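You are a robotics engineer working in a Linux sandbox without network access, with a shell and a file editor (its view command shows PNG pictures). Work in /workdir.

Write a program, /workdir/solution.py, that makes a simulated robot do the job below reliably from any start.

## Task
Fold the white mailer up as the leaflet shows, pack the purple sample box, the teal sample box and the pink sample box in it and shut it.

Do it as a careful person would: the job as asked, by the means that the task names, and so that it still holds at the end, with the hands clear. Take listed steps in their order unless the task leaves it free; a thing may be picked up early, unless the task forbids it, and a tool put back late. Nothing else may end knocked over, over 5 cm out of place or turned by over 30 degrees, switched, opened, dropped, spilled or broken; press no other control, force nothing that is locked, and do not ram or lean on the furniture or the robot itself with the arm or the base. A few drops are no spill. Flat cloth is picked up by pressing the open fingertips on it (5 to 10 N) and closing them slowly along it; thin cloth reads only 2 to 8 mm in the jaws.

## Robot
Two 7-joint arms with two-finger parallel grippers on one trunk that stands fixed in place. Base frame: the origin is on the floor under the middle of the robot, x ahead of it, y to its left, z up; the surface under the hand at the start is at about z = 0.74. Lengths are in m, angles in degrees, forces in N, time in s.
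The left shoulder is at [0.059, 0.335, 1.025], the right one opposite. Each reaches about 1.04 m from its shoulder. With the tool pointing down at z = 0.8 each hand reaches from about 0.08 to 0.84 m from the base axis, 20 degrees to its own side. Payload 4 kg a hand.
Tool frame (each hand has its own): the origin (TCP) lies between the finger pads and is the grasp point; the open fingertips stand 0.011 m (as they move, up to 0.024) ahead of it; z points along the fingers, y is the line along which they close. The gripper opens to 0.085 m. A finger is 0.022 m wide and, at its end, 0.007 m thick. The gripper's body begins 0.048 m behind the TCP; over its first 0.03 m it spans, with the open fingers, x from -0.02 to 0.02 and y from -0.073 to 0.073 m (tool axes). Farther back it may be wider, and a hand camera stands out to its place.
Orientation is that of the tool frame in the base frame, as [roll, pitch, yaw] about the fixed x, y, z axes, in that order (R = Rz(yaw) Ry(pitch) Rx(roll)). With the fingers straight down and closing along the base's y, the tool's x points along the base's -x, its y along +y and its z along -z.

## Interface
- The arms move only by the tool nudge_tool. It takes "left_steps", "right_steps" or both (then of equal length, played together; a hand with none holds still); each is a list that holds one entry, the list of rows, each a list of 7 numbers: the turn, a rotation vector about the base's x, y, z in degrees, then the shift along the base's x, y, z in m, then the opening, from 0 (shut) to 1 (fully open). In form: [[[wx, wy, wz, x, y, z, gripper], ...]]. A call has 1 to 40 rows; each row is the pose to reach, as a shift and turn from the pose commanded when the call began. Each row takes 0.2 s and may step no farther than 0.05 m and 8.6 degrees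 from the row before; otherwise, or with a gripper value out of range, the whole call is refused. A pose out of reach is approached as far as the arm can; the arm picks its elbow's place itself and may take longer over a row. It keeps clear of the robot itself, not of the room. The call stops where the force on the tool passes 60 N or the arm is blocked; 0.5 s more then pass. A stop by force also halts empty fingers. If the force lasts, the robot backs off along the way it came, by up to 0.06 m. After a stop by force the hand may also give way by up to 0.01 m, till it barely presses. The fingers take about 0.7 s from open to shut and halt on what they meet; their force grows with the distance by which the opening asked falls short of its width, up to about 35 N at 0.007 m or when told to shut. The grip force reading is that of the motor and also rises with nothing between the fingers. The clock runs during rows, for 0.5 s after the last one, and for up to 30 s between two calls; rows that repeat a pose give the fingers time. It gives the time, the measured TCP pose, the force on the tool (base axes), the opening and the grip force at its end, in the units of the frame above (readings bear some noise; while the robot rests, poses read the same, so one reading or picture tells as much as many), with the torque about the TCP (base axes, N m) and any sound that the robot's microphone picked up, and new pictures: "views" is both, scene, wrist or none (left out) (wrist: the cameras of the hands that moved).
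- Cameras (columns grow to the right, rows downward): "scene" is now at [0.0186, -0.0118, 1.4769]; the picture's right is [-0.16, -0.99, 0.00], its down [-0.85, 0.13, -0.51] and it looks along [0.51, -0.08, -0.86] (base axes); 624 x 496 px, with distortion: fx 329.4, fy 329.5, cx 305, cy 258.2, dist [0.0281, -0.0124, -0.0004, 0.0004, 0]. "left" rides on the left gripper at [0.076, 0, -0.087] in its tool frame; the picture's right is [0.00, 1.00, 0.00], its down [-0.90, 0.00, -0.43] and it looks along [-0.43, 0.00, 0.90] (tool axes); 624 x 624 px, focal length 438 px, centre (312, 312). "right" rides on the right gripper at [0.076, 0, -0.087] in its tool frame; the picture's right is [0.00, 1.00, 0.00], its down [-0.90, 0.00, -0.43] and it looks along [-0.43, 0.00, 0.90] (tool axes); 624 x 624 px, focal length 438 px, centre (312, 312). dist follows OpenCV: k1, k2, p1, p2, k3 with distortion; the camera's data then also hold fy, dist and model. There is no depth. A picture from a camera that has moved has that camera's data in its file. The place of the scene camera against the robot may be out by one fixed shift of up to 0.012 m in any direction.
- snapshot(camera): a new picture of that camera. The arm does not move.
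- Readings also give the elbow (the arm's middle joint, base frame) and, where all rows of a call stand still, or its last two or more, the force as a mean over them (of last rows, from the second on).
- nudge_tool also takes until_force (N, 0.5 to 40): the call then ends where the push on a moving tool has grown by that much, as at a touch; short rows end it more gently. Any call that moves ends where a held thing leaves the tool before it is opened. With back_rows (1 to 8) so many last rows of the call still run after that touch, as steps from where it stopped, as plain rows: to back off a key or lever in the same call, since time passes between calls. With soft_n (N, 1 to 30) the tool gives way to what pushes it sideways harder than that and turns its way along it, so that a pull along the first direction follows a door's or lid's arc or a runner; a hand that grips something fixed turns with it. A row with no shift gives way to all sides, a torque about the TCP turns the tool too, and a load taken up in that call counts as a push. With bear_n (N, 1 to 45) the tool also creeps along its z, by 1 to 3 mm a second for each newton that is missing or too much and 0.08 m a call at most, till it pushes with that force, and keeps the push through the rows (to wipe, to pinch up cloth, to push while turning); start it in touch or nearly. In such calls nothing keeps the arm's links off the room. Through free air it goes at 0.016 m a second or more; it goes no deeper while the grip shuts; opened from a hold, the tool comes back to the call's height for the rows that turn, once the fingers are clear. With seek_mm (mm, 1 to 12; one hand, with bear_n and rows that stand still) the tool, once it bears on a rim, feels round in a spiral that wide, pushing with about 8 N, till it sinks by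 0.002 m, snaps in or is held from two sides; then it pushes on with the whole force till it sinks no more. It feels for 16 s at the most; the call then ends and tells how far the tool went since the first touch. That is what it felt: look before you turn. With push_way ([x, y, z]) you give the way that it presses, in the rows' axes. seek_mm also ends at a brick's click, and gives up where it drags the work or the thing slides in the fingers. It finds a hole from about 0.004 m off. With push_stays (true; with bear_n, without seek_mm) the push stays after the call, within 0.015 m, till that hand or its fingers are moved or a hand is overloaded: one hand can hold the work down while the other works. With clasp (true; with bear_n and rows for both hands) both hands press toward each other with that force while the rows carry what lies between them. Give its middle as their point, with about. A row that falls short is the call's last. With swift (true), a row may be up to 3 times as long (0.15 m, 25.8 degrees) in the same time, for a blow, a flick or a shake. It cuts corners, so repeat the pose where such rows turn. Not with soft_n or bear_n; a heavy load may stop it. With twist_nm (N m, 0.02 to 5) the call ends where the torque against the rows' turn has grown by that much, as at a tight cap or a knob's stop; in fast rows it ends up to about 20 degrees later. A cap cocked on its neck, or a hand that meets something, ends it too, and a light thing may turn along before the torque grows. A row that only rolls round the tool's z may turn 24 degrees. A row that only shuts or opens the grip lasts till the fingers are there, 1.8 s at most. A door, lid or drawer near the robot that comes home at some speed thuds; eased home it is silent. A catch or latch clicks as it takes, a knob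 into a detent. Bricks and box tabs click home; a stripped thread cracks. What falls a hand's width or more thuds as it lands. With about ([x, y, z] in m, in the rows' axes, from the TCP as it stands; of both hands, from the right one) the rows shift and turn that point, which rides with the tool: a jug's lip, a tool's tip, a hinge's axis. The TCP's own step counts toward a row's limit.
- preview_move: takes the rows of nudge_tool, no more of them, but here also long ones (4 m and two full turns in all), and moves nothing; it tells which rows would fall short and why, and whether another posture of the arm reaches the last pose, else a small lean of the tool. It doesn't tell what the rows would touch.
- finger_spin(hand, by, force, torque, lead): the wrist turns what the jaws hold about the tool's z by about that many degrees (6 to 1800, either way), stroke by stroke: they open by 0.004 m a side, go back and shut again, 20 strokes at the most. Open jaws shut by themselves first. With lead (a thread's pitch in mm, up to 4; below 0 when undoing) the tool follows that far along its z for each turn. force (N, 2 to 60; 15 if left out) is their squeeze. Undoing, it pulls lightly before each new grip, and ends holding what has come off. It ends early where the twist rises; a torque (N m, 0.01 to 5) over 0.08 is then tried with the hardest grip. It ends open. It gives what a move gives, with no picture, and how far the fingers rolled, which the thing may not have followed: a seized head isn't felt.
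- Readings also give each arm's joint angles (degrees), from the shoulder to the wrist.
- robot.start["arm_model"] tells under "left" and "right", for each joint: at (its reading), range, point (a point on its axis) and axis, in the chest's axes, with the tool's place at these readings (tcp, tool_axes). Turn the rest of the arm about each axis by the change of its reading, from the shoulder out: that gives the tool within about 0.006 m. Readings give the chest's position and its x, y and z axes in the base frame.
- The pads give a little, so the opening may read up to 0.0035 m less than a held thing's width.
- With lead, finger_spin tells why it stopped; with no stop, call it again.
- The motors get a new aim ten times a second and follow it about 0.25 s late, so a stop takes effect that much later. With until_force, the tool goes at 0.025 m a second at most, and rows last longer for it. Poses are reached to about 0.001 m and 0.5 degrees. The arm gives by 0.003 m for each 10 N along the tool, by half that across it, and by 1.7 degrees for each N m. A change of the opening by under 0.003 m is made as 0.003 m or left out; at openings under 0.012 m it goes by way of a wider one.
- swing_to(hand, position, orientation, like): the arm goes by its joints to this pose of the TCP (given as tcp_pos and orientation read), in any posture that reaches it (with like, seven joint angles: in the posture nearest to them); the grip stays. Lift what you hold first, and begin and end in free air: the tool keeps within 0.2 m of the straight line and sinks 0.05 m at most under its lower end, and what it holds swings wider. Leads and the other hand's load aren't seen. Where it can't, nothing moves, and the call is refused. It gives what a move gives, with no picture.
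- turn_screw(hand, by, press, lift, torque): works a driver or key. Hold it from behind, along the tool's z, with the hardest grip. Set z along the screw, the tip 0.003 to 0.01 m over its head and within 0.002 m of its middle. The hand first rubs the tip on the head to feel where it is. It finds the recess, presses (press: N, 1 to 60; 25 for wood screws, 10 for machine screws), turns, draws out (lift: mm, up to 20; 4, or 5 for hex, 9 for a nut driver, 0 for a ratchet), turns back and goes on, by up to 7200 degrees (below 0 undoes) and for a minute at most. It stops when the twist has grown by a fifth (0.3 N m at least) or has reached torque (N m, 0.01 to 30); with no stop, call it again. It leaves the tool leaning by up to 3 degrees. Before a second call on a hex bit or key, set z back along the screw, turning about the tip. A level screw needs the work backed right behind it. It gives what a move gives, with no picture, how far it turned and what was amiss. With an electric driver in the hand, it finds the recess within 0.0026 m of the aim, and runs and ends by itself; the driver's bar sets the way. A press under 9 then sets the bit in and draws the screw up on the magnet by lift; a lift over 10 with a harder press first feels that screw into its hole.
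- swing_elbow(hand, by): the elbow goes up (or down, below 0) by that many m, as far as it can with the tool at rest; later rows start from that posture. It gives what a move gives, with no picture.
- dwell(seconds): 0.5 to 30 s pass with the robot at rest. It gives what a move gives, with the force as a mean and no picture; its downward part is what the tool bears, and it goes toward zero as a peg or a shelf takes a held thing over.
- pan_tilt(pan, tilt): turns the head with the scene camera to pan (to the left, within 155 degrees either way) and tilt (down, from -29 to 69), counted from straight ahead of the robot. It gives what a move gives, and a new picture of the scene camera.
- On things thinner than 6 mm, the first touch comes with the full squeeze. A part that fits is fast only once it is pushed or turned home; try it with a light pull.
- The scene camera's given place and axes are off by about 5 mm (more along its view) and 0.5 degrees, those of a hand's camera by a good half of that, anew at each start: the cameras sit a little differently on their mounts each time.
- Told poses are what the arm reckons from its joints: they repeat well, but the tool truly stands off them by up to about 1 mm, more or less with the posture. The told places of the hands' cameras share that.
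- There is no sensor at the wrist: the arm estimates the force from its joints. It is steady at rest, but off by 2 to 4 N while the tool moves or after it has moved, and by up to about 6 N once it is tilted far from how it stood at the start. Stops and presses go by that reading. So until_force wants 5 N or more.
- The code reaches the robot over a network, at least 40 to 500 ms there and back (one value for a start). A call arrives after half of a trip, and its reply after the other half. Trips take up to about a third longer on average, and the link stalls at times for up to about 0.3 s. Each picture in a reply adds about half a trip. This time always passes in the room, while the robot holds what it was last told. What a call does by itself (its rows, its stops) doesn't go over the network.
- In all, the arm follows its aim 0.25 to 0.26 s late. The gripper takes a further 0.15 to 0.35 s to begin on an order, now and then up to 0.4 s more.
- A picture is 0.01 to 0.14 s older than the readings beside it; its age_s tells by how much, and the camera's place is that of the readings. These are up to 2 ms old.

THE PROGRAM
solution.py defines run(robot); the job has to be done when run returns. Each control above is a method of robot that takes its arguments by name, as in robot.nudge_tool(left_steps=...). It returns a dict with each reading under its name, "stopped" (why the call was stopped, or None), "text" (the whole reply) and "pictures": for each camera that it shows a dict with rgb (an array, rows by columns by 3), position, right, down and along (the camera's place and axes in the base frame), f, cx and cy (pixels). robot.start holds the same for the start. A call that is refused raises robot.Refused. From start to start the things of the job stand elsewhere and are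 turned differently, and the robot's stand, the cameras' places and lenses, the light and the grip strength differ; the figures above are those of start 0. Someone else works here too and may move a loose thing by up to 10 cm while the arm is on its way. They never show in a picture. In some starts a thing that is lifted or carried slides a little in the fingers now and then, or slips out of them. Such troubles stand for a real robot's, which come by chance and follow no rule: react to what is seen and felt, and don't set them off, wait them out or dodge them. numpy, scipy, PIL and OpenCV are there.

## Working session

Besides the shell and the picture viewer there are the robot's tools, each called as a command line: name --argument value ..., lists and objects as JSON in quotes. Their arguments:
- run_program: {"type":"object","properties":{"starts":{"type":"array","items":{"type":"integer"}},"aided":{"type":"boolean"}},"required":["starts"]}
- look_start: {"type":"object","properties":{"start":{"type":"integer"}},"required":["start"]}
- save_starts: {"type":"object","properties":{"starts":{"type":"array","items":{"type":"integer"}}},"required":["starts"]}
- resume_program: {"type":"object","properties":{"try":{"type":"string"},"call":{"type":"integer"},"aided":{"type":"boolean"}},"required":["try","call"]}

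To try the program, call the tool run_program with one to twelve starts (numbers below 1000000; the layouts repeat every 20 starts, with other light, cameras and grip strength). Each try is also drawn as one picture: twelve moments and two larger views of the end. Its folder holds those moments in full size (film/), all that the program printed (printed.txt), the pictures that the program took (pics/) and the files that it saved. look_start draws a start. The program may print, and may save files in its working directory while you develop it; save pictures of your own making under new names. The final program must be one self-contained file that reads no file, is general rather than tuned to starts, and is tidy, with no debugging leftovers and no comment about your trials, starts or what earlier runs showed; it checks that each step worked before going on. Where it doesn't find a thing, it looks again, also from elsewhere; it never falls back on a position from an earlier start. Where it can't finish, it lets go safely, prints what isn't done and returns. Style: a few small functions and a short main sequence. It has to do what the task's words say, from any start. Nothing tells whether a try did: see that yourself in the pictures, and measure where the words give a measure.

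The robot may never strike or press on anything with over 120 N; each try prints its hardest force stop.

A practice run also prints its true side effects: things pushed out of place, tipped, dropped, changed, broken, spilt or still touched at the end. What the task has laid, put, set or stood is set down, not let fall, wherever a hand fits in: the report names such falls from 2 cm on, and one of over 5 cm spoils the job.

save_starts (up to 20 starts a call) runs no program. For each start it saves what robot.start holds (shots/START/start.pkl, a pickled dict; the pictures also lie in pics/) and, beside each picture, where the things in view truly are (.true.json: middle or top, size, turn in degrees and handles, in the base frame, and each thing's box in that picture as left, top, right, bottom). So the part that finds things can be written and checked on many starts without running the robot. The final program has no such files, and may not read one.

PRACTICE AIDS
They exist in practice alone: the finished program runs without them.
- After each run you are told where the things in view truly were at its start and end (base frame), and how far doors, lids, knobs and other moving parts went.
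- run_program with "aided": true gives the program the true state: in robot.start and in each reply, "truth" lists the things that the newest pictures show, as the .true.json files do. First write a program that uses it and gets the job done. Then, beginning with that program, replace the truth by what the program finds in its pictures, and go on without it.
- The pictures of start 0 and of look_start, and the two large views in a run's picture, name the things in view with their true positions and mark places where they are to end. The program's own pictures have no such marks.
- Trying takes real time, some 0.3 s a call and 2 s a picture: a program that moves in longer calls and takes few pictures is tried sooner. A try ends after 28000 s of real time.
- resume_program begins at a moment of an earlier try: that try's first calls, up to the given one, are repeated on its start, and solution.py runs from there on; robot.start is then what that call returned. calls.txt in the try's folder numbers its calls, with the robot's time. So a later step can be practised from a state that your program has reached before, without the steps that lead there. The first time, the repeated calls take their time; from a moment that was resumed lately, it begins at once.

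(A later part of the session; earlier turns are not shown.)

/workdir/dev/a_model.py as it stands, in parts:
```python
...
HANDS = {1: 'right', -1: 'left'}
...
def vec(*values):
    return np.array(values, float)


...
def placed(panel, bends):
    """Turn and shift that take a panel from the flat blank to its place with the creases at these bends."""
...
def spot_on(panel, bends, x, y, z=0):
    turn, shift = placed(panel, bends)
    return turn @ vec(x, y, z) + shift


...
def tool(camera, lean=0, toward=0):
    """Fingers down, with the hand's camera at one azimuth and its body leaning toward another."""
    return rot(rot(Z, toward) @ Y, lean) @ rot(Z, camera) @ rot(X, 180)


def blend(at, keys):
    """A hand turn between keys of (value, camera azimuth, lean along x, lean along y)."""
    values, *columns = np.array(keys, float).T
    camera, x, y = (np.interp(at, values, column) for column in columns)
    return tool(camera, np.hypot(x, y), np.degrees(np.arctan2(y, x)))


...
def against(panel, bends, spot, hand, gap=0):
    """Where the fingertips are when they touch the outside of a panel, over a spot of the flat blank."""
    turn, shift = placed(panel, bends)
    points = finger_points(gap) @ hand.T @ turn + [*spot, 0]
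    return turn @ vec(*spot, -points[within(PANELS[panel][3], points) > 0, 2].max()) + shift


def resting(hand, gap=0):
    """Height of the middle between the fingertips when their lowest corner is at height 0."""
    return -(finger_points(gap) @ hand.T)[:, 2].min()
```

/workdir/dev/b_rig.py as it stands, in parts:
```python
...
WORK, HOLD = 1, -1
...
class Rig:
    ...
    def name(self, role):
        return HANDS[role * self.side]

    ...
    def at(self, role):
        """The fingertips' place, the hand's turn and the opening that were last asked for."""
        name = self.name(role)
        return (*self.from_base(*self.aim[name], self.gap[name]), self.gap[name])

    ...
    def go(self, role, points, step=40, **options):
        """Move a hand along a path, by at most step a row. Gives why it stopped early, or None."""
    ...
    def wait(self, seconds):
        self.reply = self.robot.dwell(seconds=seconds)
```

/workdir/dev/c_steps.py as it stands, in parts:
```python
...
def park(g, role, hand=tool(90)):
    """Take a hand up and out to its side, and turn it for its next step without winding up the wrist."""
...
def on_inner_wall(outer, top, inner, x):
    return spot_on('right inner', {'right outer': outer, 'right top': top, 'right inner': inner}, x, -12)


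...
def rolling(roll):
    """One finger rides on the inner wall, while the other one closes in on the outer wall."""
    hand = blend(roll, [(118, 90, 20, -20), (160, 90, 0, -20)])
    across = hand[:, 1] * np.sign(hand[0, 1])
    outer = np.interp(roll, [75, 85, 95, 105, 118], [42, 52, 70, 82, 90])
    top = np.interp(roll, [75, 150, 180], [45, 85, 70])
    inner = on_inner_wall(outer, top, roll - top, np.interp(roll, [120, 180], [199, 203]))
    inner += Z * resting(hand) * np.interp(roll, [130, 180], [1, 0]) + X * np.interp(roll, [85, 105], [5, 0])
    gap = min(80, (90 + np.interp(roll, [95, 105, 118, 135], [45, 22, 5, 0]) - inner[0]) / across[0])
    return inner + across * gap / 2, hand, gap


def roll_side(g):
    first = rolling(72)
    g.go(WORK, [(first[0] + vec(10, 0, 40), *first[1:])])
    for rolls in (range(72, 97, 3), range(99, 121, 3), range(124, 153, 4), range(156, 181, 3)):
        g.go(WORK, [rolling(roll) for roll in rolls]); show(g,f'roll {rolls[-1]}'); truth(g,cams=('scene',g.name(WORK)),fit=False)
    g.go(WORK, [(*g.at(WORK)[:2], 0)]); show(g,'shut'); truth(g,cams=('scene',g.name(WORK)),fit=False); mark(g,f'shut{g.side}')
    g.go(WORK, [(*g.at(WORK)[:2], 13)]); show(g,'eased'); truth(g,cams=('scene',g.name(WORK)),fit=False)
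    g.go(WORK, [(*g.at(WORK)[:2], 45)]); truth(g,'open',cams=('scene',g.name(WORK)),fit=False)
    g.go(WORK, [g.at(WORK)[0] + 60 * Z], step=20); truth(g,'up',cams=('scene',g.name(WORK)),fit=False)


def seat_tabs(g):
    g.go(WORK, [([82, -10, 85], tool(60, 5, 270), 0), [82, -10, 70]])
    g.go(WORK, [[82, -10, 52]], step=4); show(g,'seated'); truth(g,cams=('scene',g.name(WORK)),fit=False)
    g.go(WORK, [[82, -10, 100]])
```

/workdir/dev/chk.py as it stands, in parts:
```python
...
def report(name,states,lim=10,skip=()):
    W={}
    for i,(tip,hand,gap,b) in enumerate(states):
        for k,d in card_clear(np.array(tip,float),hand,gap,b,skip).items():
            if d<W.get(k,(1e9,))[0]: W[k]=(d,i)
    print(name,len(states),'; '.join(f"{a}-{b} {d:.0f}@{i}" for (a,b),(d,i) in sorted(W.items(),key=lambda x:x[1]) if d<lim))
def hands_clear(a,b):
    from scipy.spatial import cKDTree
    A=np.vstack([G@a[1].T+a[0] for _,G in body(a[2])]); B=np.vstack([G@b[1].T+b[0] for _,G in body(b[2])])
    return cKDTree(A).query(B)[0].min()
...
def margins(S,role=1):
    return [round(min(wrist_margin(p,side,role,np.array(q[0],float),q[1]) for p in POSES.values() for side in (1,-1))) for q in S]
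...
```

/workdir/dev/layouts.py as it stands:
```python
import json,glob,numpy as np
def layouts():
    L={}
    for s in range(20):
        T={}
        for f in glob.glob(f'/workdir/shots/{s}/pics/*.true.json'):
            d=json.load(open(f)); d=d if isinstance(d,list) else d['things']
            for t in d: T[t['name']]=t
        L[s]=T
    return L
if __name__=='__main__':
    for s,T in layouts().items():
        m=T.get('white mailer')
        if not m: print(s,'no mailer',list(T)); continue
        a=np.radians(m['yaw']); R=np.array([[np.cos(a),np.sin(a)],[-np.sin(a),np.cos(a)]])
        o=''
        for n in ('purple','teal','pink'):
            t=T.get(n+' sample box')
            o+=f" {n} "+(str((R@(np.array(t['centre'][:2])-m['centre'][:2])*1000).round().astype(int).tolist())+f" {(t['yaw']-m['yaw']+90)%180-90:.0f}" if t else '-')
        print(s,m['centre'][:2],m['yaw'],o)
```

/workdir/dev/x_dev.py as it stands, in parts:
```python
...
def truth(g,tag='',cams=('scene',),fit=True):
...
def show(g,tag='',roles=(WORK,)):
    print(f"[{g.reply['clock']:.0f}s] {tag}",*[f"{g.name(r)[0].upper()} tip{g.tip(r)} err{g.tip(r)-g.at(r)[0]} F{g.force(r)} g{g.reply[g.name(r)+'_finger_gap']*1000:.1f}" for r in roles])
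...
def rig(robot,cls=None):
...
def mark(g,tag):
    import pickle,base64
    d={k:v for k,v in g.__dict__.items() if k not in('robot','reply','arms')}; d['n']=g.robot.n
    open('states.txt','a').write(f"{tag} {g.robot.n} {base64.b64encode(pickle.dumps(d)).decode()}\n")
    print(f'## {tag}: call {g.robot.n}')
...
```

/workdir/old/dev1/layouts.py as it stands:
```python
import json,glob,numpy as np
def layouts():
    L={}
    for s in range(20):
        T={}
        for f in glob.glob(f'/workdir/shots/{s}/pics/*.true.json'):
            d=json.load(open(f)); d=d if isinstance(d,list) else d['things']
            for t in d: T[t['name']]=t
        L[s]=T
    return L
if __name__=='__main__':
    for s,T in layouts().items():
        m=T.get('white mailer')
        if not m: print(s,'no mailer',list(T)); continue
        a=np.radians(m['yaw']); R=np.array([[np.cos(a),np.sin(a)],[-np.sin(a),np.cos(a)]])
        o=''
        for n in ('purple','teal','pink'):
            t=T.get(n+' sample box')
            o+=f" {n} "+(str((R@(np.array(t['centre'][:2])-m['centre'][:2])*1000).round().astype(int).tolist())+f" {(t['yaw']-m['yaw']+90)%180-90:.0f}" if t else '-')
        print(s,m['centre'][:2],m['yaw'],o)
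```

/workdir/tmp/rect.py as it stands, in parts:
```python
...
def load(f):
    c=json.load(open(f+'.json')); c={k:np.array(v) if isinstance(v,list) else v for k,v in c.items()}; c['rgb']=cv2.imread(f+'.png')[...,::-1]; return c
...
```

```bash
cd /workdir; ls runs | tail -5; cat runs/045_start19/printed.txt | cut -c1-260; echo ------; cat runs/044_start19/printed.txt | cut -c1-260; cat dev/chk.py
```

```text
041_start19
042_start19
043_start19
044_start19
045_start19
  T start [511.7  64.1 -92.9] z741 t0 back=87.7 front=88.9 LBE=86 LFE=86 RBE=90 RFE=90 RI=86 RO=90 RT=93
  T pinned [512.4  64.  -92.9] z741 t0 back=87.7 front=88.7 LBE=86 LFE=86 RBE=90 RFE=90 RI=86 RO=90 RT=93
[353s] pushed L tip[230.4 -12.    0.5] err[8.4 0.  0.5] F[14.1  0.5  1. ] g0.0 R tip[-44.7 -10.6   4.1] err[ 0.2  0.  18.2] F[ -5.8 -10.8  33.2] g0.0
[358s] 63 L tip[191.7 -11.8  58.2] err[2.1 0.2 2.3] F[ 5.4 -1.9  5.1] g0.0
  T  [512.6  64.  -92.9] z741 t0 back=87.8 front=88.8 LFE=86 LI=58 LT=10 RBE=90 RFE=90 RI=86 RO=90 RT=93
  T cracked [512.6  64.  -92.9] z741 t0 back=87.8 front=88.8 LI=26 RBE=90 RFE=90 RI=86 RO=90 RT=93
  T outer [513.4  64.6 -92.9] z741 t0 back=87.8 front=88.8 LI=55 LO=90 RBE=90 RFE=90 RI=86 RO=90 RT=93
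  T rest [513.4  64.8 -92.9] z741 t0 back=87.8 front=88.8 LI=29 RBE=90 RFE=90 RI=86 RO=90 RT=93
## raised2: call 196
[381s] ridge L tip[ 83.6 -11.6  71.2] err[0.5 0.4 2.6] F[ 2.6 -3.2  6.3] g0.0
  T  [513.8  65.  -92.9] z741 t0 back=87.9 front=88.8 LBE=90 LFE=90 LI=61 LO=90 RBE=90 RFE=90 RI=86 RO=90 RT=93
## ridge: call 199
[389s] flat L tip[ 79.  -11.   64.2] err[ 2.5  1.  14. ] F[ 7.5 -7.6 28.6] g0.0
  T  [514.2  65.  -92.9] z741 t0 back=87.9 front=88.8 LBE=90 LFE=90 LI=32 LO=90 LT=95 RBE=90 RFE=90 RI=86 RO=90 RT=93
  T creased [514.2  65.  -92.9] z741 t0 back=87.9 front=88.8 LI=32 LO=52 LT=55 RBE=90 RI=86 RO=90 RT=93
## creased: call 206
[398s] roll 96 L tip[100.2 -10.4  71.4] err[ 0.3 -0.5 -0.2] F[ 2.  -1.4 -0.4] g70.4
  T  [514.4  65.2 -92.9] z741 t0 back=87.9 front=88.8 LBE=87 LI=36 LO=60 LT=66 RBE=90 RFE=90 RI=86 RO=90 RT=93
[401s] roll 120 L tip[ 70.1 -10.8  45.6] err[ 0.1 -0.3 -0.1] F[1.7 0.3 0.2] g51.2
  T  [514.6  65.2 -92.9] z741 t0 back=88.2 front=88.8 LBE=89 LI=45 LO=83 LT=73 RBE=90 RFE=90 RI=86 RO=90 RT=93
[404s] roll 152 L tip[ 75.3 -11.1  31. ] err[0.4 0.8 1.5] F[ 2.8 -0.2  3.1] g30.1
  T  [514.8  65.2 -92.9] z741 t0 back=88.3 front=88.8 LBE=90 LFE=90 LI=52 LO=90 LT=98 RBE=90 RFE=90 RI=86 RO=90 RT=93
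[407s] roll 180 L tip[ 81.2 -11.1  28.1] err[-3.9  0.9  6. ] F[-2.1 -1.8 10.3] g20.0
  T  [514.8  65.4 -92.9] z741 t0 back=88.3 front=88.9 LBE=89 LFE=89 LI=76 LO=89 LT=89 RBE=90 RI=87 RO=90 RT=93
[409s] shut L tip[ 81.3 -11.1  28.3] err[-3.8  0.9  6.2] F[-2.  -1.8  9.5] g20.0
  T  [514.8  65.4 -92.9] z741 t0 back=88.3 front=88.9 LBE=89 LI=77 LO=89 LT=88 RBE=90 RI=87 RO=90 RT=93
## shut-1: call 222
   ! 223 nudge_tool stopped in row 1 (left hand): the held thing left the tool; the commanded pose is now the measured one
[413s] eased L tip[ 84.4 -10.5  25.3] err[-0.7  1.5  3.2] F[ 1.6 -1.3  6.6] g12.0
  T  [514.6  65.  -92.9] z741 t0 back=88.3 front=88.9 LBE=90 LI=107 LO=90 LT=70 RBE=90 RI=87 RO=90 RT=93
  T open [514.6  65.  -92.9] z741 t0 back=88.3 front=88.9 LBE=90 LI=107 LO=90 LT=70 RBE=90 RI=87 RO=90 RT=93
  T up [514.6  65.  -92.9] z741 t0 back=88.3 front=88.9 LBE=90 LI=107 LO=90 LT=70 RBE=90 RI=87 RO=90 RT=93
## rolled: call 232
[422s] seated L tip[ 82.1 -10.9  66.6] err[ 0.1 -0.9 14.6] F[ 4.  -8.6 28.5] g0.0
  T  [514.6  65.  -92.9] z741 t0 back=88.3 front=88.9 LBE=90 LI=107 LO=90 LT=70 RBE=90 RFE=90 RI=87 RO=90 RT=93
## side2: call 237
  T free [514.7  65.  -92.9] z741 t0 back=88.3 front=88.9 LBE=90 LI=107 LO=90 LT=70 RBE=90 RFE=90 RI=87 RO=90 RT=93
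## free2: call 243
------
  T start [510.6  63.  -92.2] z741 t0 back=76.6 front=74.7 LBE=86 LFE=87 RI=29 RO=50
[275s] ridge R tip[ 82.8 -11.4  72.2] err[-0.4  0.6  3.6] F[-0.  -2.4  5.5] g0.0
  T  [510.6  63.  -92.2] z741 t0 back=76.5 front=74.7 LBE=86 LFE=87 RBE=98 RFE=97 RI=70 RO=92 RT=16
## ridge: call 119
  T above [510.7  63.  -92.2] z741 t0 back=76.6 front=74.8 LBE=86 LFE=87 RBE=99 RFE=98 RI=70 RO=92 RT=16
[280s] down L tip[-87.6   1.3  64.6] err[0.4 1.3 4.6] F[-2.4 -0.6  8.3] g86.1
  T  [510.7  63.  -92.2] z741 t0 back=76.1 front=76.6 LBE=87 LFE=87 RBE=99 RFE=99 RI=70 RO=92 RT=16
[282s] closed L tip[-87.9   1.3  60.9] err[0.1 1.3 4.5] F[-2.5 -0.6  8.1] g61.6
  T  [510.7  63.  -92.2] z741 t0 back=87.1 front=88.3 LBE=86 LFE=87 RBE=96 RFE=95 RI=70 RO=91 RT=18
## walls: call 128
[290s] flat R tip[ 78.  -10.8  64.8] err[ 1.5  1.2 14.6] F[ 8.9 -7.7 27. ] g0.0
  T  [511.3  63.3 -92.2] z741 t0 back=87.7 front=88.3 LBE=86 LFE=87 RBE=95 RFE=95 RI=40 RO=91 RT=94
  T creased [511.4  63.4 -92.2] z741 t0 back=87.4 front=88.5 LBE=86 LFE=87 lid=-4 RI=40 RO=53 RT=55
## creased: call 135
[299s] roll 96 R tip[99.9 -9.9 71.2] err[-0.   0.  -0.4] F[ 0.5 -1.9  0.3] g70.4
  T  [511.3  63.3 -92.2] z741 t0 back=87.7 front=88.9 LBE=87 LFE=87 RBE=87 RFE=86 RI=43 RO=58 RT=61
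[302s] roll 120 R tip[ 70.7 -10.3  45.1] err[ 0.6  0.3 -0.5] F[-0.2 -2.6 -0.4] g51.2
  T  [511.4  63.5 -92.2] z742 t0 back=87.7 front=88.6 LBE=87 LFE=87 RBE=89 RFE=89 RI=52 RO=81 RT=69
[305s] roll 152 R tip[ 75.3 -11.2  29.5] err[0.4 0.6 0.1] F[ 0.2 -1.   3.1] g29.1
  T  [510.8  63.6 -92.2] z741 t0 back=87.6 front=88.6 LBE=87 LFE=87 RBE=89 RFE=89 RI=61 RO=89 RT=92
[308s] roll 180 R tip[ 81.1 -11.4  28. ] err[-4.   0.6  5.8] F[-2.  -5.3  8.8] g17.6
  T  [510.9  63.5 -92.2] z741 t0 back=87.7 front=88.6 LBE=87 LFE=87 RBE=89 RFE=89 RI=88 RO=89 RT=80
[310s] shut R tip[ 84.7 -11.1  28.3] err[-0.4  0.9  6.2] F[ 1.4 -2.1 14.8] g9.1
  T  [511.4  63.5 -92.2] z741 t0 back=87.7 front=88.6 LBE=86 LFE=87 RBE=90 RFE=90 RI=109 RO=90 RT=71
## shut1: call 151
[313s] eased R tip[ 85.1 -11.8  22.1] err[ 0.   0.2 -0.1] F[-0.8  0.4  0.2] g13.1
  T  [510.9  63.5 -92.2] z741 t0 back=87.7 front=88.7 LBE=86 LFE=86 RBE=90 RFE=90 RI=103 RO=90 RT=76
[315s] shut R tip[ 84.9 -11.8  22.3] err[-0.2  0.2  0.1] F[-2.4 -0.3  0.8] g9.6
  T  [511.1  63.5 -92.2] z742 t0 back=87.7 front=88.7 LBE=86 LFE=86 RBE=90 RFE=90 RI=103 RO=90 RT=77
[317s] eased R tip[ 85.3 -11.8  22.1] err[ 0.1  0.2 -0.1] F[-1.9  0.   0.3] g13.1
  T  [511.1  63.2 -92.2] z741 t0 back=87.7 front=88.7 LBE=86 LFE=86 RBE=90 RFE=90 RI=102 RO=90 RT=78
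  T open [511.   63.2 -92.2] z741 t0 back=87.6 front=88.7 LBE=86 LFE=86 RBE=90 RFE=90 RI=101 RO=90 RT=78
  T up [510.9  63.  -92.2] z741 t0 back=87.6 front=88.9 LBE=86 LFE=86 RBE=90 RFE=90 RI=101 RO=90 RT=78
## rolled: call 166
   ! 168 nudge_tool heard: click, click
[326s] seated R tip[ 80.8 -10.4  64.6] err[-1.2 -0.4 12.6] F[ 0.5 -6.4 23.3] g0.0
  T  [511.   63.  -92.2] z741 t0 back=87.7 front=88.9 LBE=86 LFE=86 RBE=90 RFE=90 RI=86 RO=90 RT=94
## side1: call 171
   ! 172 nudge_tool stopped in row 1 (left hand): the held thing left the tool; the commanded pose is now the measured one
  T free [512.   64.  -92.9] z741 t0 back=87.7 front=88.9 LBE=86 LFE=86 RBE=90 RFE=90 RI=86 RO=90 RT=93
## free1: call 178
import sys; sys.path.insert(0,'/workdir'); sys.path.insert(0,'/workdir/dev')
from solution import *
from layouts import layouts
def body(gap=0):
    P=[]
    def box(x0,x1,y0,y1,u0,u1,tag,st=5):
        n=lambda a,b:np.linspace(a,b,max(2,int(abs(b-a)/st)+1))
        G=np.stack(np.meshgrid(n(x0,x1),n(y0,y1),-n(u0,u1)),-1).reshape(-1,3); P.append((tag,G))
    P.append(('finger',finger_points(gap)))
    sh=tip_ahead(gap)-tip_ahead(0)
    K=[]
    for u in np.arange(47,106+sh,4):
        w=np.interp(u,[47,90+sh*0.3],[31+gap/2,62+gap*0.13])
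        for s in (1,-1):
            for y in np.linspace(max(gap/2*(1-(u-47)/25),0),w,8):
                for x in (-1,1): K.append((x*(19.5 if y<w-14 else 14),s*y,-u))
    P.append(('knuckle',np.array(K)))
    C=[(r*np.cos(a),r*np.sin(a),-u-sh) for u,r in [(u,np.interp(u,[100,130,160,170],[25,38,38,46])) for u in range(100,340,8)] for a in np.arange(0,6.28,.3)]
    P.append(('body',np.array(C)))
    box(-57,-32,-15,15,113+sh,150+sh,'block'); box(65,100,-22,22,113+sh,150+sh,'camera'); box(35,82,-45,45,165+sh,200+sh,'module',8)
    return P
def card_clear(tip,hand,gap,bends,skip=()):
    out={}
    for tag,G in body(gap):
        W=G@hand.T+tip
        out[(tag,'table')]=W[:,2].min()
        for n in PANELS:
            T,t=placed(n,bends); L=(W-t)@T
            a=-within(PANELS[n][3],L); b=np.abs(L[:,2]-1.5)-1.5
            d=np.where((a>0)&(b>0),np.hypot(a,b),np.maximum(a,b)).min()
            if (tag,n) not in skip: out[(tag,n)]=d
    return out
def report(name,states,lim=10,skip=()):
    W={}
    for i,(tip,hand,gap,b) in enumerate(states):
        for k,d in card_clear(np.array(tip,float),hand,gap,b,skip).items():
            if d<W.get(k,(1e9,))[0]: W[k]=(d,i)
    print(name,len(states),'; '.join(f"{a}-{b} {d:.0f}@{i}" for (a,b),(d,i) in sorted(W.items(),key=lambda x:x[1]) if d<lim))
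def hands_clear(a,b):
    from scipy.spatial import cKDTree
    A=np.vstack([G@a[1].T+a[0] for _,G in body(a[2])]); B=np.vstack([G@b[1].T+b[0] for _,G in body(b[2])])
    return cKDTree(A).query(B)[0].min()
POSES={s:vec(T['white mailer']['centre'][0]*1000,T['white mailer']['centre'][1]*1000,T['white mailer']['yaw']) for s,T in layouts().items()}
def wrist_margin(pose,side,role,tip,hand):
    turn=rot(Z,pose[2])*[side,1,1]; w=vec(*pose[:2],740)+turn@(tip-hand[:,2]*333)
    d=np.linalg.norm(w-vec(60,-335*side*role,1025)); return min(d-244,735-d)
def reach_report(name,variants,role=1,both=True):
    o=[]
    for s,p in POSES.items():
        m=[max(min(wrist_margin(p,side,role,np.array(q[0],float),q[1]) for q in v) for v in variants) for side in (1,-1)]
        m=min(m) if both else max(m)
        if m<25: o.append(f"{s}:{m:.0f}")
    print(name,'reach',' '.join(o))
def margins(S,role=1):
    return [round(min(wrist_margin(p,side,role,np.array(q[0],float),q[1]) for p in POSES.values() for side in (1,-1))) for q in S]
def sched(b,keys):
    K=np.array(keys,float); cam,lx,ly=[np.interp(b,K[:,0],K[:,i]) for i in (1,2,3)]
    return tool(cam,np.hypot(lx,ly),np.degrees(np.arctan2(ly,lx)))
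```

View /workdir/start0/pics/000_scene.png

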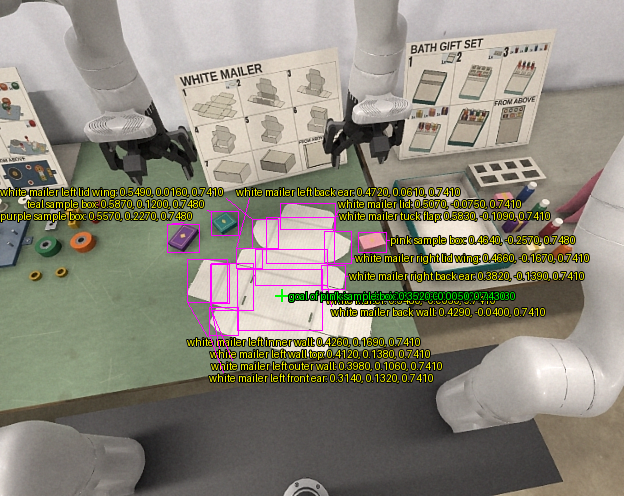

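```bash
cd /workdir; python3 - <<'EOF'
import re
s=open('dev/c_steps.py').read()
s=s.replace("""    top = np.interp(roll, [75, 150, 180], [45, 85, 70])
    inner = on_inner_wall(outer, top, roll - top, np.interp(roll, [120, 180], [199, 203]))
    inner += Z * resting(hand) * np.interp(roll, [130, 180], [1, 0]) + X * np.interp(roll, [85, 105], [5, 0])
""","""    top = np.interp(roll, [75, 145, 180], [45, 82, 68])
    inner = on_inner_wall(outer, top, roll - top, 199)
    inner += Z * resting(hand) + X * np.interp(roll, [85, 105], [5, 0])
""")
s=s.replace("""    g.go(WORK, [(*g.at(WORK)[:2], 0)]); show(g,'shut'); truth(g,cams=('scene',g.name(WORK)),fit=False); mark(g,f'shut{g.side}')
    g.go(WORK, [(*g.at(WORK)[:2], 13)]); show(g,'eased'); truth(g,cams=('scene',g.name(WORK)),fit=False)
""","""    for _ in range(2):
        g.go(WORK, [(*rolling(180)[:2], 0)]); show(g,'shut'); truth(g,cams=('scene',g.name(WORK)),fit=False)
        g.go(WORK, [(*rolling(180)[:2], 16)]); show(g,'eased'); truth(g,cams=('scene',g.name(WORK)),fit=False)
""")
open('dev/c_steps.py','w').write(s)
EOF
cat > dev/e.py <<'EOF'
def run(robot):
    g=rig(robot)
    g.side=-1
    roll_side(g); mark(g,'rolled'); seat_tabs(g); mark(g,'side2')
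    g.go(HOLD,[g.at(HOLD)[0]+30*Z]); park(g,HOLD); park(g,WORK); truth(g,'free',cams=('scene','left','right')); mark(g,'free2')
EOF
dev/res 045 creased; dev/mk dev/e.py; dev/py <<'EOF'
from chk import *
for r in range(120,181,6): t,h,g=rolling(r); print(r,t,round(g,1))
EOF
```

```text
creased 206
120 [ 70.  -10.5  45.7] 51.5
126 [ 70.2 -10.9  43.2] 46.7
132 [ 70.5 -11.2  40.8] 41.8
138 [ 71.5 -11.4  38.3] 37.6
144 [ 73.1 -11.6  35.9] 34.1
150 [ 74.9 -11.8  34.3] 30.4
156 [ 76.7 -11.9  33. ] 26.5
162 [ 78.7 -12.   31.8] 22.5
168 [ 80.8 -12.   30.8] 18.3
174 [ 83.  -12.   30.3] 14.1
180 [ 85.2 -12.   30.1] 9.7
```

resume_program --try "045_start19" --call 206 --aided true

```text
start 19: the program ran to its end; ended at 435 s after 43 calls; force stops 0; side effects: none; picture: runs/046_start19/film.png
truly, at the start (base frame, m): white mailer middle [0.503, 0.064, 0.741], turned -90.0 degrees; purple sample box middle [0.577, 0.346, 0.748], turned -86.0 degrees; white mailer inside top [0.507, 0.064, 0.743], turned -90.0 degrees; teal sample box middle [0.703, 0.358, 0.748], turned 169.0 degrees; pink sample box middle [0.738, -0.131, 0.748], turned 98.0 degrees; white mailer right front ear middle [0.415, -0.045, 0.741], turned to -0.0 degrees (shut 90.0, open 0.0); white mailer right outer wall middle [0.502, -0.056, 0.741], turned to -0.0 degrees (shut 90.0, open 0.0); white mailer right wall top middle [0.501, -0.091, 0.741], turned to 0.0 degrees (shut 90.0, open 0.0); white mailer right inner wall middle [0.501, -0.125, 0.741], turned to 0.0 degrees (shut 90.0, open 0.0); white mailer front wall middle [0.415, 0.065, 0.741], turned to 0.0 degrees (shut 90.0, open 0.0); white mailer right back ear middle [0.588, -0.046, 0.741], turned to 0.0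 degrees (shut 90.0, open 0.0); roller bush middle [0.65, 0.57, 0.745], turned -90.0 degrees; white mailer back wall middle [0.591, 0.064, 0.741], turned to -0.0 degrees (shut 90.0, open 0.0); pinch roller middle [0.73, 0.53, 0.751], turned -90.0 degrees; roller bush middle [0.65, 0.63, 0.745], turned -90.0 degrees; white mailer left inner wall middle [0.504, 0.253, 0.741], turned to 0.0 degrees (shut 90.0, open 0.0)
truly, at the end (base frame, m): white mailer middle [0.515, 0.066, 0.741], turned -93.0 degrees; purple sample box middle [0.577, 0.346, 0.748], turned -86.0 degrees; white mailer inside top [0.519, 0.065, 0.743], turned -93.0 degrees; teal sample box middle [0.703, 0.358, 0.748], turned 169.0 degrees; pink sample box middle [0.738, -0.131, 0.748], turned 98.0 degrees; white mailer left lid wing middle [0.579, 0.163, 0.86], turned to -0.8 degrees (shut 90.0, open 0.0); white mailer right lid wing middle [0.569, -0.037, 0.86], turned to 0.1 degrees (shut 90.0, open 0.0); white mailer left wall top middle [0.518, 0.151, 0.804], turned to 92.9 degrees (shut 90.0, open 0.0); white mailer right wall top middle [0.511, -0.02, 0.804], turned to 92.8 degrees (shut 90.0, open 0.0); white mailer left outer wall middle [0.519, 0.154, 0.773], turned to 89.6 degrees (shut 90.0, open 0.0); white mailer right outer wall middle [0.511, -0.023, 0.773], turned to 89.6 degrees (shut 90.0, open 0.0); white mailer left inner wall middle [0.518, 0.147, 0.773], turned to 86.4 degrees (shut 90.0, open 0.0); white mailer right inner wall middle [0.511, -0.016, 0.773], turned to 86.6 degrees (shut 90.0, open 0.0); white mailer tuck flap middle [0.576, 0.063, 0.942], turned to 1.0 degrees (shut 90.0, open 0.0); white mailer lid middle [0.574, 0.063, 0.859], turned to -1.2 degrees (shut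 90.0, open 0.0); white mailer front wall middle [0.458, 0.068, 0.773], turned to 89.2 degrees (shut 90.0, open 0.0)
truly, parts that move: white mailer right front ear turns from 90 (shut) to 0 (open) degrees: -0 at the start, -0 to 89.5 on the way, 89.5 at the end; white mailer right outer wall turns from 90 (shut) to 0 (open) degrees: -0 at the start, -0 to 89.6 on the way, 89.6 at the end; white mailer right wall top turns from 90 (shut) to 0 (open) degrees: 0 at the start, 0 to 92.9 on the way, 92.8 at the end; white mailer right inner wall turns from 90 (shut) to 0 (open) degrees: 0 at the start, 0 to 86.6 on the way, 86.6 at the end; white mailer front wall turns from 90 (shut) to 0 (open) degrees: 0 at the start, 0 to 89.2 on the way, 89.2 at the end; white mailer right back ear turns from 90 (shut) to 0 (open) degrees: 0 at the start, 0 to 89.5 on the way, 89.5 at the end; white mailer back wall turns from 90 (shut) to 0 (open) degrees: -0 at the start, -0 to 89.2 on the way, 89.2 at the end; white mailer left inner wall turns from 90 (shut) to 0 (open) degrees: 0 at the start, 0 to 110.3 on the way, 86.4 at the end
  T start [514.2  65.  -92.9] z741 t0 back=87.9 front=88.8 LI=32 LO=52 LT=55 RBE=90 RI=86 RO=90 RT=93
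[398s] roll 96 L tip[100.  -10.5  71. ] err[ 0.  -0.6 -0.6] F[ 1.4 -1.4  0.2] g70.4
  T  [514.4  65.2 -92.9] z741 t0 back=87.9 front=88.8 LBE=87 LI=36 LO=60 LT=66 RBE=90 RFE=90 RI=86 RO=90 RT=93
[401s] roll 120 L tip[ 70.  -11.   45.2] err[-0.  -0.4 -0.5] F[ 3.  -1.5 -0.1] g52.0
  T  [514.6  65.2 -92.9] z741 t0 back=88.0 front=88.8 LBE=89 LI=44 LO=82 LT=73 RBE=90 RFE=90 RI=86 RO=90 RT=93
[404s] roll 152 L tip[ 75.6 -10.6  35.3] err[0.1 1.3 1.4] F[ 1.2 -0.1  2.9] g28.8
  T  [514.8  65.2 -92.9] z741 t0 back=88.1 front=88.8 LBE=90 LI=52 LO=90 LT=96 RBE=90 RFE=90 RI=86 RO=90 RT=93
[407s] roll 180 L tip[ 81.3 -12.8  32.7] err[-3.8 -0.8  2.5] F[-1.9 -0.4  3.6] g19.2
  T  [514.8  65.4 -92.9] z741 t0 back=88.1 front=88.9 LBE=89 LI=74 LO=89 LT=90 RBE=90 RI=87 RO=90 RT=93
[409s] shut L tip[ 81.5 -12.6  32.9] err[-3.6 -0.6  2.7] F[-1.4 -0.8  5.1] g19.2
  T  [514.8  65.4 -92.9] z741 t0 back=88.1 front=88.9 LBE=89 LI=75 LO=89 LT=89 RBE=90 RI=87 RO=90 RT=93
[412s] eased L tip[ 82.7 -12.   30. ] err[-2.5  0.  -0.1] F[-1.4 -0.5 -0.6] g17.6
  T  [514.8  65.6 -92.9] z741 t0 back=88.1 front=88.9 LBE=89 LI=87 LO=89 LT=81 RBE=90 RI=87 RO=90 RT=93
[414s] shut L tip[ 86.5 -11.8  31.1] err[1.3 0.2 0.9] F[ 2.2 -0.8  4.4] g9.1
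  T  [515.   66.  -92.7] z741 t0 back=88.1 front=88.9 LBE=90 LI=110 LO=90 LT=70 RBE=90 RI=87 RO=90 RT=93
[416s] eased L tip[ 85.4 -12.1  29.5] err[ 0.2 -0.1 -0.7] F[ 2.1 -0.7 -0.3] g16.0
  T  [515.   66.2 -92.7] z741 t0 back=88.1 front=88.9 LBE=90 LI=101 LO=90 LT=78 RBE=90 RI=87 RO=90 RT=93
  T open [515.   66.2 -92.7] z741 t0 back=88.1 front=88.9 LBE=90 LI=101 LO=90 LT=79 RBE=90 RI=87 RO=90 RT=93
  T up [515.2  66.2 -92.7] z741 t0 back=88.1 front=88.9 LBE=90 LI=100 LO=90 LT=79 RBE=90 RI=87 RO=90 RT=93
## rolled: call 238
   ! 240 nudge_tool heard: click, click
[424s] seated L tip[80.8 -9.2 64. ] err[-1.2  0.8 12. ] F[ 2.  -8.  24.3] g0.0
  T  [515.2  66.2 -92.7] z741 t0 back=89.1 front=89.1 LBE=90 LI=86 LO=90 LT=94 RBE=90 RFE=90 RI=87 RO=90 RT=93
## side2: call 243
  T free [514.9  65.6 -92.7] z741 t0 back=89.4 front=89.2 LBE=90 LI=86 LO=90 LT=93 RBE=90 RFE=90 RI=87 RO=90 RT=93
## free2: call 249
```

View /workdir/runs/046_start19/film.png

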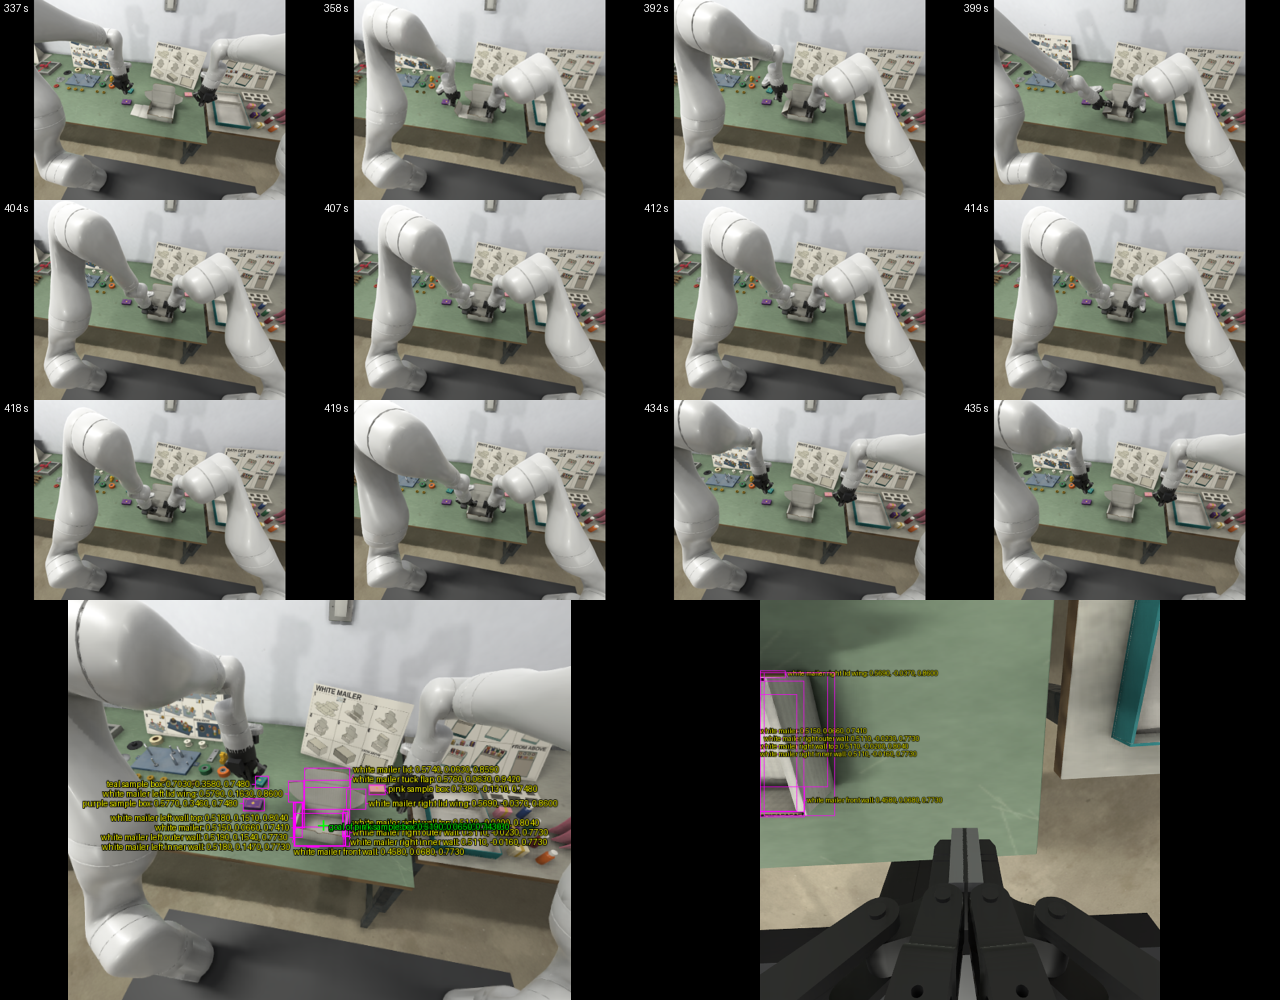

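```bash
cd /workdir; ls runs/045_start19/pics | tail -4; ls runs/046_start19/film | tail -3; python3 - <<'EOF'
import json
T=json.load(open('shots/19/pics/000_scene.true.json'))
T=T if isinstance(T,list) else T.get('things',T)
for t in T:
    if 'mailer' in t['name'] or 'sample' in t['name']: print({k:v for k,v in t.items() if k not in('box','in_picture')})
EOF
```

```text
281_right.json
281_right.png
283_right.json
283_right.png
09_419s.png
10_434s.png
11_435s.png
{'name': 'white mailer', 'centre': [0.503, 0.064, 0.741], 'size': [0.176, 0.113, 0.003], 'yaw': -90.0, 'tilt': 0, 'foot_top_z': [0.74, 0.743]}
{'name': 'purple sample box', 'centre': [0.577, 0.346, 0.748], 'size': [0.07, 0.045, 0.017], 'yaw': -86.0, 'tilt': 0, 'foot_top_z': [0.74, 0.757]}
{'name': 'white mailer inside', 'top': [0.507, 0.064, 0.743], 'size': [0.132, 0.086], 'yaw': -90.0}
{'name': 'teal sample box', 'centre': [0.703, 0.358, 0.748], 'size': [0.05, 0.05, 0.017], 'yaw': 169.0, 'tilt': 0, 'foot_top_z': [0.74, 0.757]}
{'name': 'pink sample box', 'centre': [0.738, -0.131, 0.748], 'size': [0.06, 0.04, 0.017], 'yaw': 98.0, 'tilt': 0, 'foot_top_z': [0.74, 0.757]}
{'name': 'white mailer right front ear', 'centre': [0.415, -0.045, 0.741], 'handles': [[0.419, -0.064, 0.741]], 'moves': 'turns', 'axis': [-1.0, 0.01, 0.0], 'pivot': [0.413, -0.02, 0.741], 'now': -0.0, 'shut_open': [90.0, 0.0]}
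{'name': 'white mailer right outer wall', 'centre': [0.502, -0.056, 0.741], 'moves': 'turns', 'axis': [-1.0, 0.01, 0.0], 'pivot': [0.502, -0.024, 0.741], 'now': -0.0, 'shut_open': [90.0, 0.0]}
{'name': 'white mailer right wall top', 'centre': [0.501, -0.091, 0.741], 'moves': 'turns', 'axis': [-1.0, 0.01, 0.0], 'pivot': [0.501, -0.087, 0.741], 'now': 0.0, 'shut_open': [90.0, 0.0]}
{'name': 'white mailer right inner wall', 'centre': [0.501, -0.125, 0.741], 'handles': [[0.501, -0.148, 0.741]], 'moves': 'turns', 'axis': [-1.0, 0.01, 0.0], 'pivot': [0.501, -0.094, 0.741], 'now': 0.0, 'shut_open': [90.0, 0.0]}
{'name': 'white mailer front wall', 'centre': [0.415, 0.065, 0.741], 'moves': 'turns', 'axis': [0.01, 1.0, 0.0], 'pivot': [0.446, 0.065, 0.741], 'now': 0.0, 'shut_open': [90.0, 0.0]}
{'name': 'white mailer right back ear', 'centre': [0.588, -0.046, 0.741], 'handles': [[0.584, -0.066, 0.741]], 'moves': 'turns', 'axis': [-1.0, 0.01, 0.0], 'pivot': [0.591, -0.021, 0.741], 'now': 0.0, 'shut_open': [90.0, 0.0]}
{'name': 'white mailer back wall', 'centre': [0.591, 0.064, 0.741], 'moves': 'turns', 'axis': [-0.01, -1.0, 0.0], 'pivot': [0.559, 0.064, 0.741], 'now': -0.0, 'shut_open': [90.0, 0.0]}
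{'name': 'white mailer left inner wall', 'centre': [0.504, 0.253, 0.741], 'handles': [[0.504, 0.277, 0.741]], 'moves': 'turns', 'axis': [1.0, -0.01, 0.0], 'pivot': [0.504, 0.222, 0.741], 'now': 0.0, 'shut_open': [90.0, 0.0]}
```

```bash
cd /workdir; cat > dev/d_close.py <<'EOF'


# ---------------------------------------------------------------- shutting

TRAY = {'front': 89, 'back': 89, **{f'{side} {name}': bend for side in HANDS.values() for name, bend in (
    ('front ear', 90), ('back ear', 90), ('outer', 90), ('top', 93), ('inner', 86))}}


def steady(g):
    """Keep the tray from sliding: the holding hand bears on the far ridge, clear of the lid's way."""
    hand = tool(180, 25, 180)
    park(g, HOLD, hand)
    g.go(HOLD, [([-110, -14, 110], hand, 45), [-93, -14, 72]])
    g.go(HOLD, [[-93, -14, 50]], step=6); show(g,'steady',(HOLD,)); truth(g,'steady')


def behind_wing(bend):
    hand = blend(bend, [(0, 0, 18, 0), (60, 0, 20, -3), (110, 10, 14, -14), (160, 20, 5, -30)])
    bends = {'back': 89, 'lid': 10 * np.cos(np.radians(bend)), 'right wing': bend}
    return against('right wing', bends, (121, 172), hand), hand


def fold_wing(g):
    first = behind_wing(-25)
    park(g, WORK, first[1])
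    g.go(WORK, [first[0] + vec(70, 0, 50), first[0] + vec(35, 0, 0), first])
    for bends in (range(-15, 46, 10), range(55, 96, 10), range(105, 136, 10), range(145, 171, 5)):
        g.go(WORK, [behind_wing(bend) for bend in bends]); show(g,f'wing {bends[-1]}'); truth(g,cams=('scene',g.name(WORK)),fit=False)
    g.wait(4)
    g.go(WORK, [behind_wing(bend) for bend in range(160, 109, -10)])
    g.go(WORK, [g.at(WORK)[0] + vec(0, -25, 0), [110, -50, 150], [200, -30, 180]]); truth(g,'wing',cams=('scene',g.name(WORK)))


def on_flap(lid, tuck):
    """The shut fingers touch the tuck flap with their back corner."""
    return spot_on('tuck', {'back': 89, 'lid': lid, 'tuck': tuck}, 10, 271) - 11 * Y
EOF
dev/mk dev/d_close.py dev/e.py; dev/py <<'EOF'
from chk import *
from scipy.optimize import brentq
def B(**k): return {**TRAY,**{a.replace('_',' '):b for a,b in k.items()}}
S=[(*behind_wing(b),0,B(lid=10*np.cos(np.radians(b)),right_wing=max(b,0))) for b in range(-25,171,10)]
report('wing',S,14); print(margins(S))
H=(vec(-93,-14,64),tool(180,25,180),45)
print('hands',[round(hands_clear(s,H)) for s in S])
report('hold',[(*H,B(lid=l,left_wing=w,right_wing=90)) for l,w in [(0,0),(10,0)]+[(l,88) for l in range(0,91,10)]],14); print(margins([H],-1))
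rim=spot_on('front',TRAY,30,-119,0); print(rim, spot_on('front',TRAY,30,-119,3))
def gapf(l,f):
    T,t=placed('tuck',B(lid=l,tuck=f)); q=(rim-t)@T; return q[2]-3,q[1]
for f in range(0,111,10):
    try:
        ls=np.arange(50,95,.25); v=np.array([gapf(l,f)[0] for l in ls]); l=ls[np.argmax(v<0)]
        print(f,l,round(gapf(l,f)[1]),'tip',spot_on('tuck',B(lid=l,tuck=f),0,287,3),'finger',on_flap(l,f))
    except Exception as e: print(f,e)
for l,f in [(62,92),(58,100),(56,108),(58,112),(64,112),(70,110)]: print(l,f,spot_on('tuck',B(lid=l,tuck=f),0,287,3),spot_on('tuck',B(lid=l,tuck=f),0,289,0),on_flap(l,f))
EOF
```

```text
wing 20 finger-right wing -0@4; finger-lid 9@19
[45, 57, 66, 67, 57, 48, 41, 36, 33, 33, 38, 44, 38, 33, 30, 26, 21, 17, 15, 17]
hands [199, 203, 204, 205, 205, 204, 202, 199, 193, 187, 178, 168, 158, 149, 138, 125, 113, 100, 89, 81]
hold 12 knuckle-left wing -1@1; finger-left top 3@0; finger-left wing 3@8; finger-left outer 3@0; finger-left inner 4@0; finger-lid 6@11; finger-left front ear 6@0; finger-tuck 9@11; finger-left back ear 10@0; finger-front 13@0
[-11]
[ 30.  -59.1  64. ] [ 30.  -56.1  64. ]
0 90.75 236 tip [   0.  -109.8   63.8] finger [  10.  -104.8   66.8]
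10 90.0 237 tip [   0.  -108.8   56. ] finger [  10.  -104.5   61.4]
20 89.5 237 tip [   0.  -106.3   47.7] finger [  10.  -103.1   55.6]
30 88.5 238 tip [   0.  -102.5   41.4] finger [  10.  -100.7   51.4]
40 87.75 239 tip [  0.  -97.2  35. ] finger [ 10.  -97.2  47. ]
50 86.5 241 tip [  0.  -91.1  30.9] finger [ 10.  -93.   44.4]
60 84.5 244 tip [  0.  -84.5  29.6] finger [ 10.  -88.4  44.3]
70 81.75 249 tip [  0.  -77.5  31. ] finger [ 10.  -83.3  46.5]
80 77.25 258 tip [  0.  -70.8  37.1] finger [ 10.  -78.1  53. ]
90 69.25 273 tip [  0.  -64.2  51. ] finger [ 10.  -72.1  66.9]
100 57.25 296 tip [  0.  -55.4  72. ] finger [ 10.  -62.7  87.8]
110 50.0 309 tip [  0.  -44.4  82. ] finger [ 10.  -52.5  98. ]
62 92 [  0.  -63.2  65.5] [  0.  -66.7  65.1] [ 10.  -69.6  81.2]
58 100 [  0.  -55.5  70.5] [  0.  -59.1  69.8] [ 10.  -63.   86.4]
56 108 [  0.  -47.6  71.7] [  0.  -51.1  70.7] [ 10.  -56.8  87.9]
58 112 [  0.  -43.9  67.3] [  0.  -47.2  65.9] [ 10.  -54.8  83.5]
64 112 [  0.  -43.6  56.6] [  0.  -46.8  54.9] [ 10.  -56.2  72.8]
70 110 [  0.  -44.2  46.1] [  0.  -47.3  44.1] [ 10.  -57.9  62.1]
```

```bash
cd /workdir; sed -i 's/(\[-110, -14, 110\], hand, 45), \[-93, -14, 72\]/([-110, -20, 110], hand, 40), [-93, -20, 72]/; s/\[\[-93, -14, 50\]\]/[[-93, -20, 50]]/' dev/d_close.py
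cat >> dev/d_close.py <<'EOF'


def tuck_in(g):
    hand = tool(90)
    park(g, WORK, hand)
    arc = [against('tuck', {'back': 89, 'lid': lid}, (10, np.interp(lid, [30, 85], [268, 282])), hand) for lid in range(-8, 91, 7)]
    g.go(WORK, [[200, 60, 270], arc[0] + vec(0, 5, 45), arc[0]])
    g.go(WORK, arc[:7]); show(g,'lid 34'); truth(g,fit=False)
    g.go(WORK, arc[7:10]); show(g,'lid 55'); truth(g,fit=False)
    g.go(WORK, arc[10:]); show(g,'lid 90'); truth(g,fit=False); mark(g,'down')
    for path in ([(90, 5), (89, 22), (87.5, 42), (84, 60)], [(81, 70), (76, 80)], [(68, 90), (60, 96)], [(55, 105), (56, 114)], [(62, 114), (68, 112)]):
        g.go(WORK, [on_flap(*bends) for bends in path], step=4); show(g,path[-1]); truth(g,fit=False)
    g.wait(2)
    g.go(WORK, [g.at(WORK)[0] + vec(0, -15, 10), [10, -70, 130]], step=8); truth(g,'tucked',fit=False); mark(g,'tucked')


def press_lid(g):
    hand = tool(90)
    arc = [against('lid', {'back': 89, 'lid': lid}, (10, 208), hand) for lid in range(55, 91, 5)]
    g.go(WORK, [[10, -40, 150], arc[0]])
    g.go(WORK, arc + [arc[-1] - 6 * Z], step=5); show(g,'pressed'); truth(g,fit=False)
    g.wait(4)
    g.go(WORK, [arc[-1] + 60 * Z]); truth(g,'shut',fit=False)
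EOF
cat > dev/e.py <<'EOF'
def run(robot):
    g=rig(robot)
    for g.side in (-1,1):
        steady(g); fold_wing(g); mark(g,f'wing{g.side}')
        if g.side<0: park(g,HOLD)
    tuck_in(g); press_lid(g); park(g,HOLD); park(g,WORK); g.wait(10); truth(g,'end',cams=('scene','left','right'))
EOF
dev/res 046 free2; sed -i 's#dev/c_steps.py#dev/c_steps.py dev/d_close.py#' dev/mk; dev/mk dev/e.py
```

```text
free2 249
```

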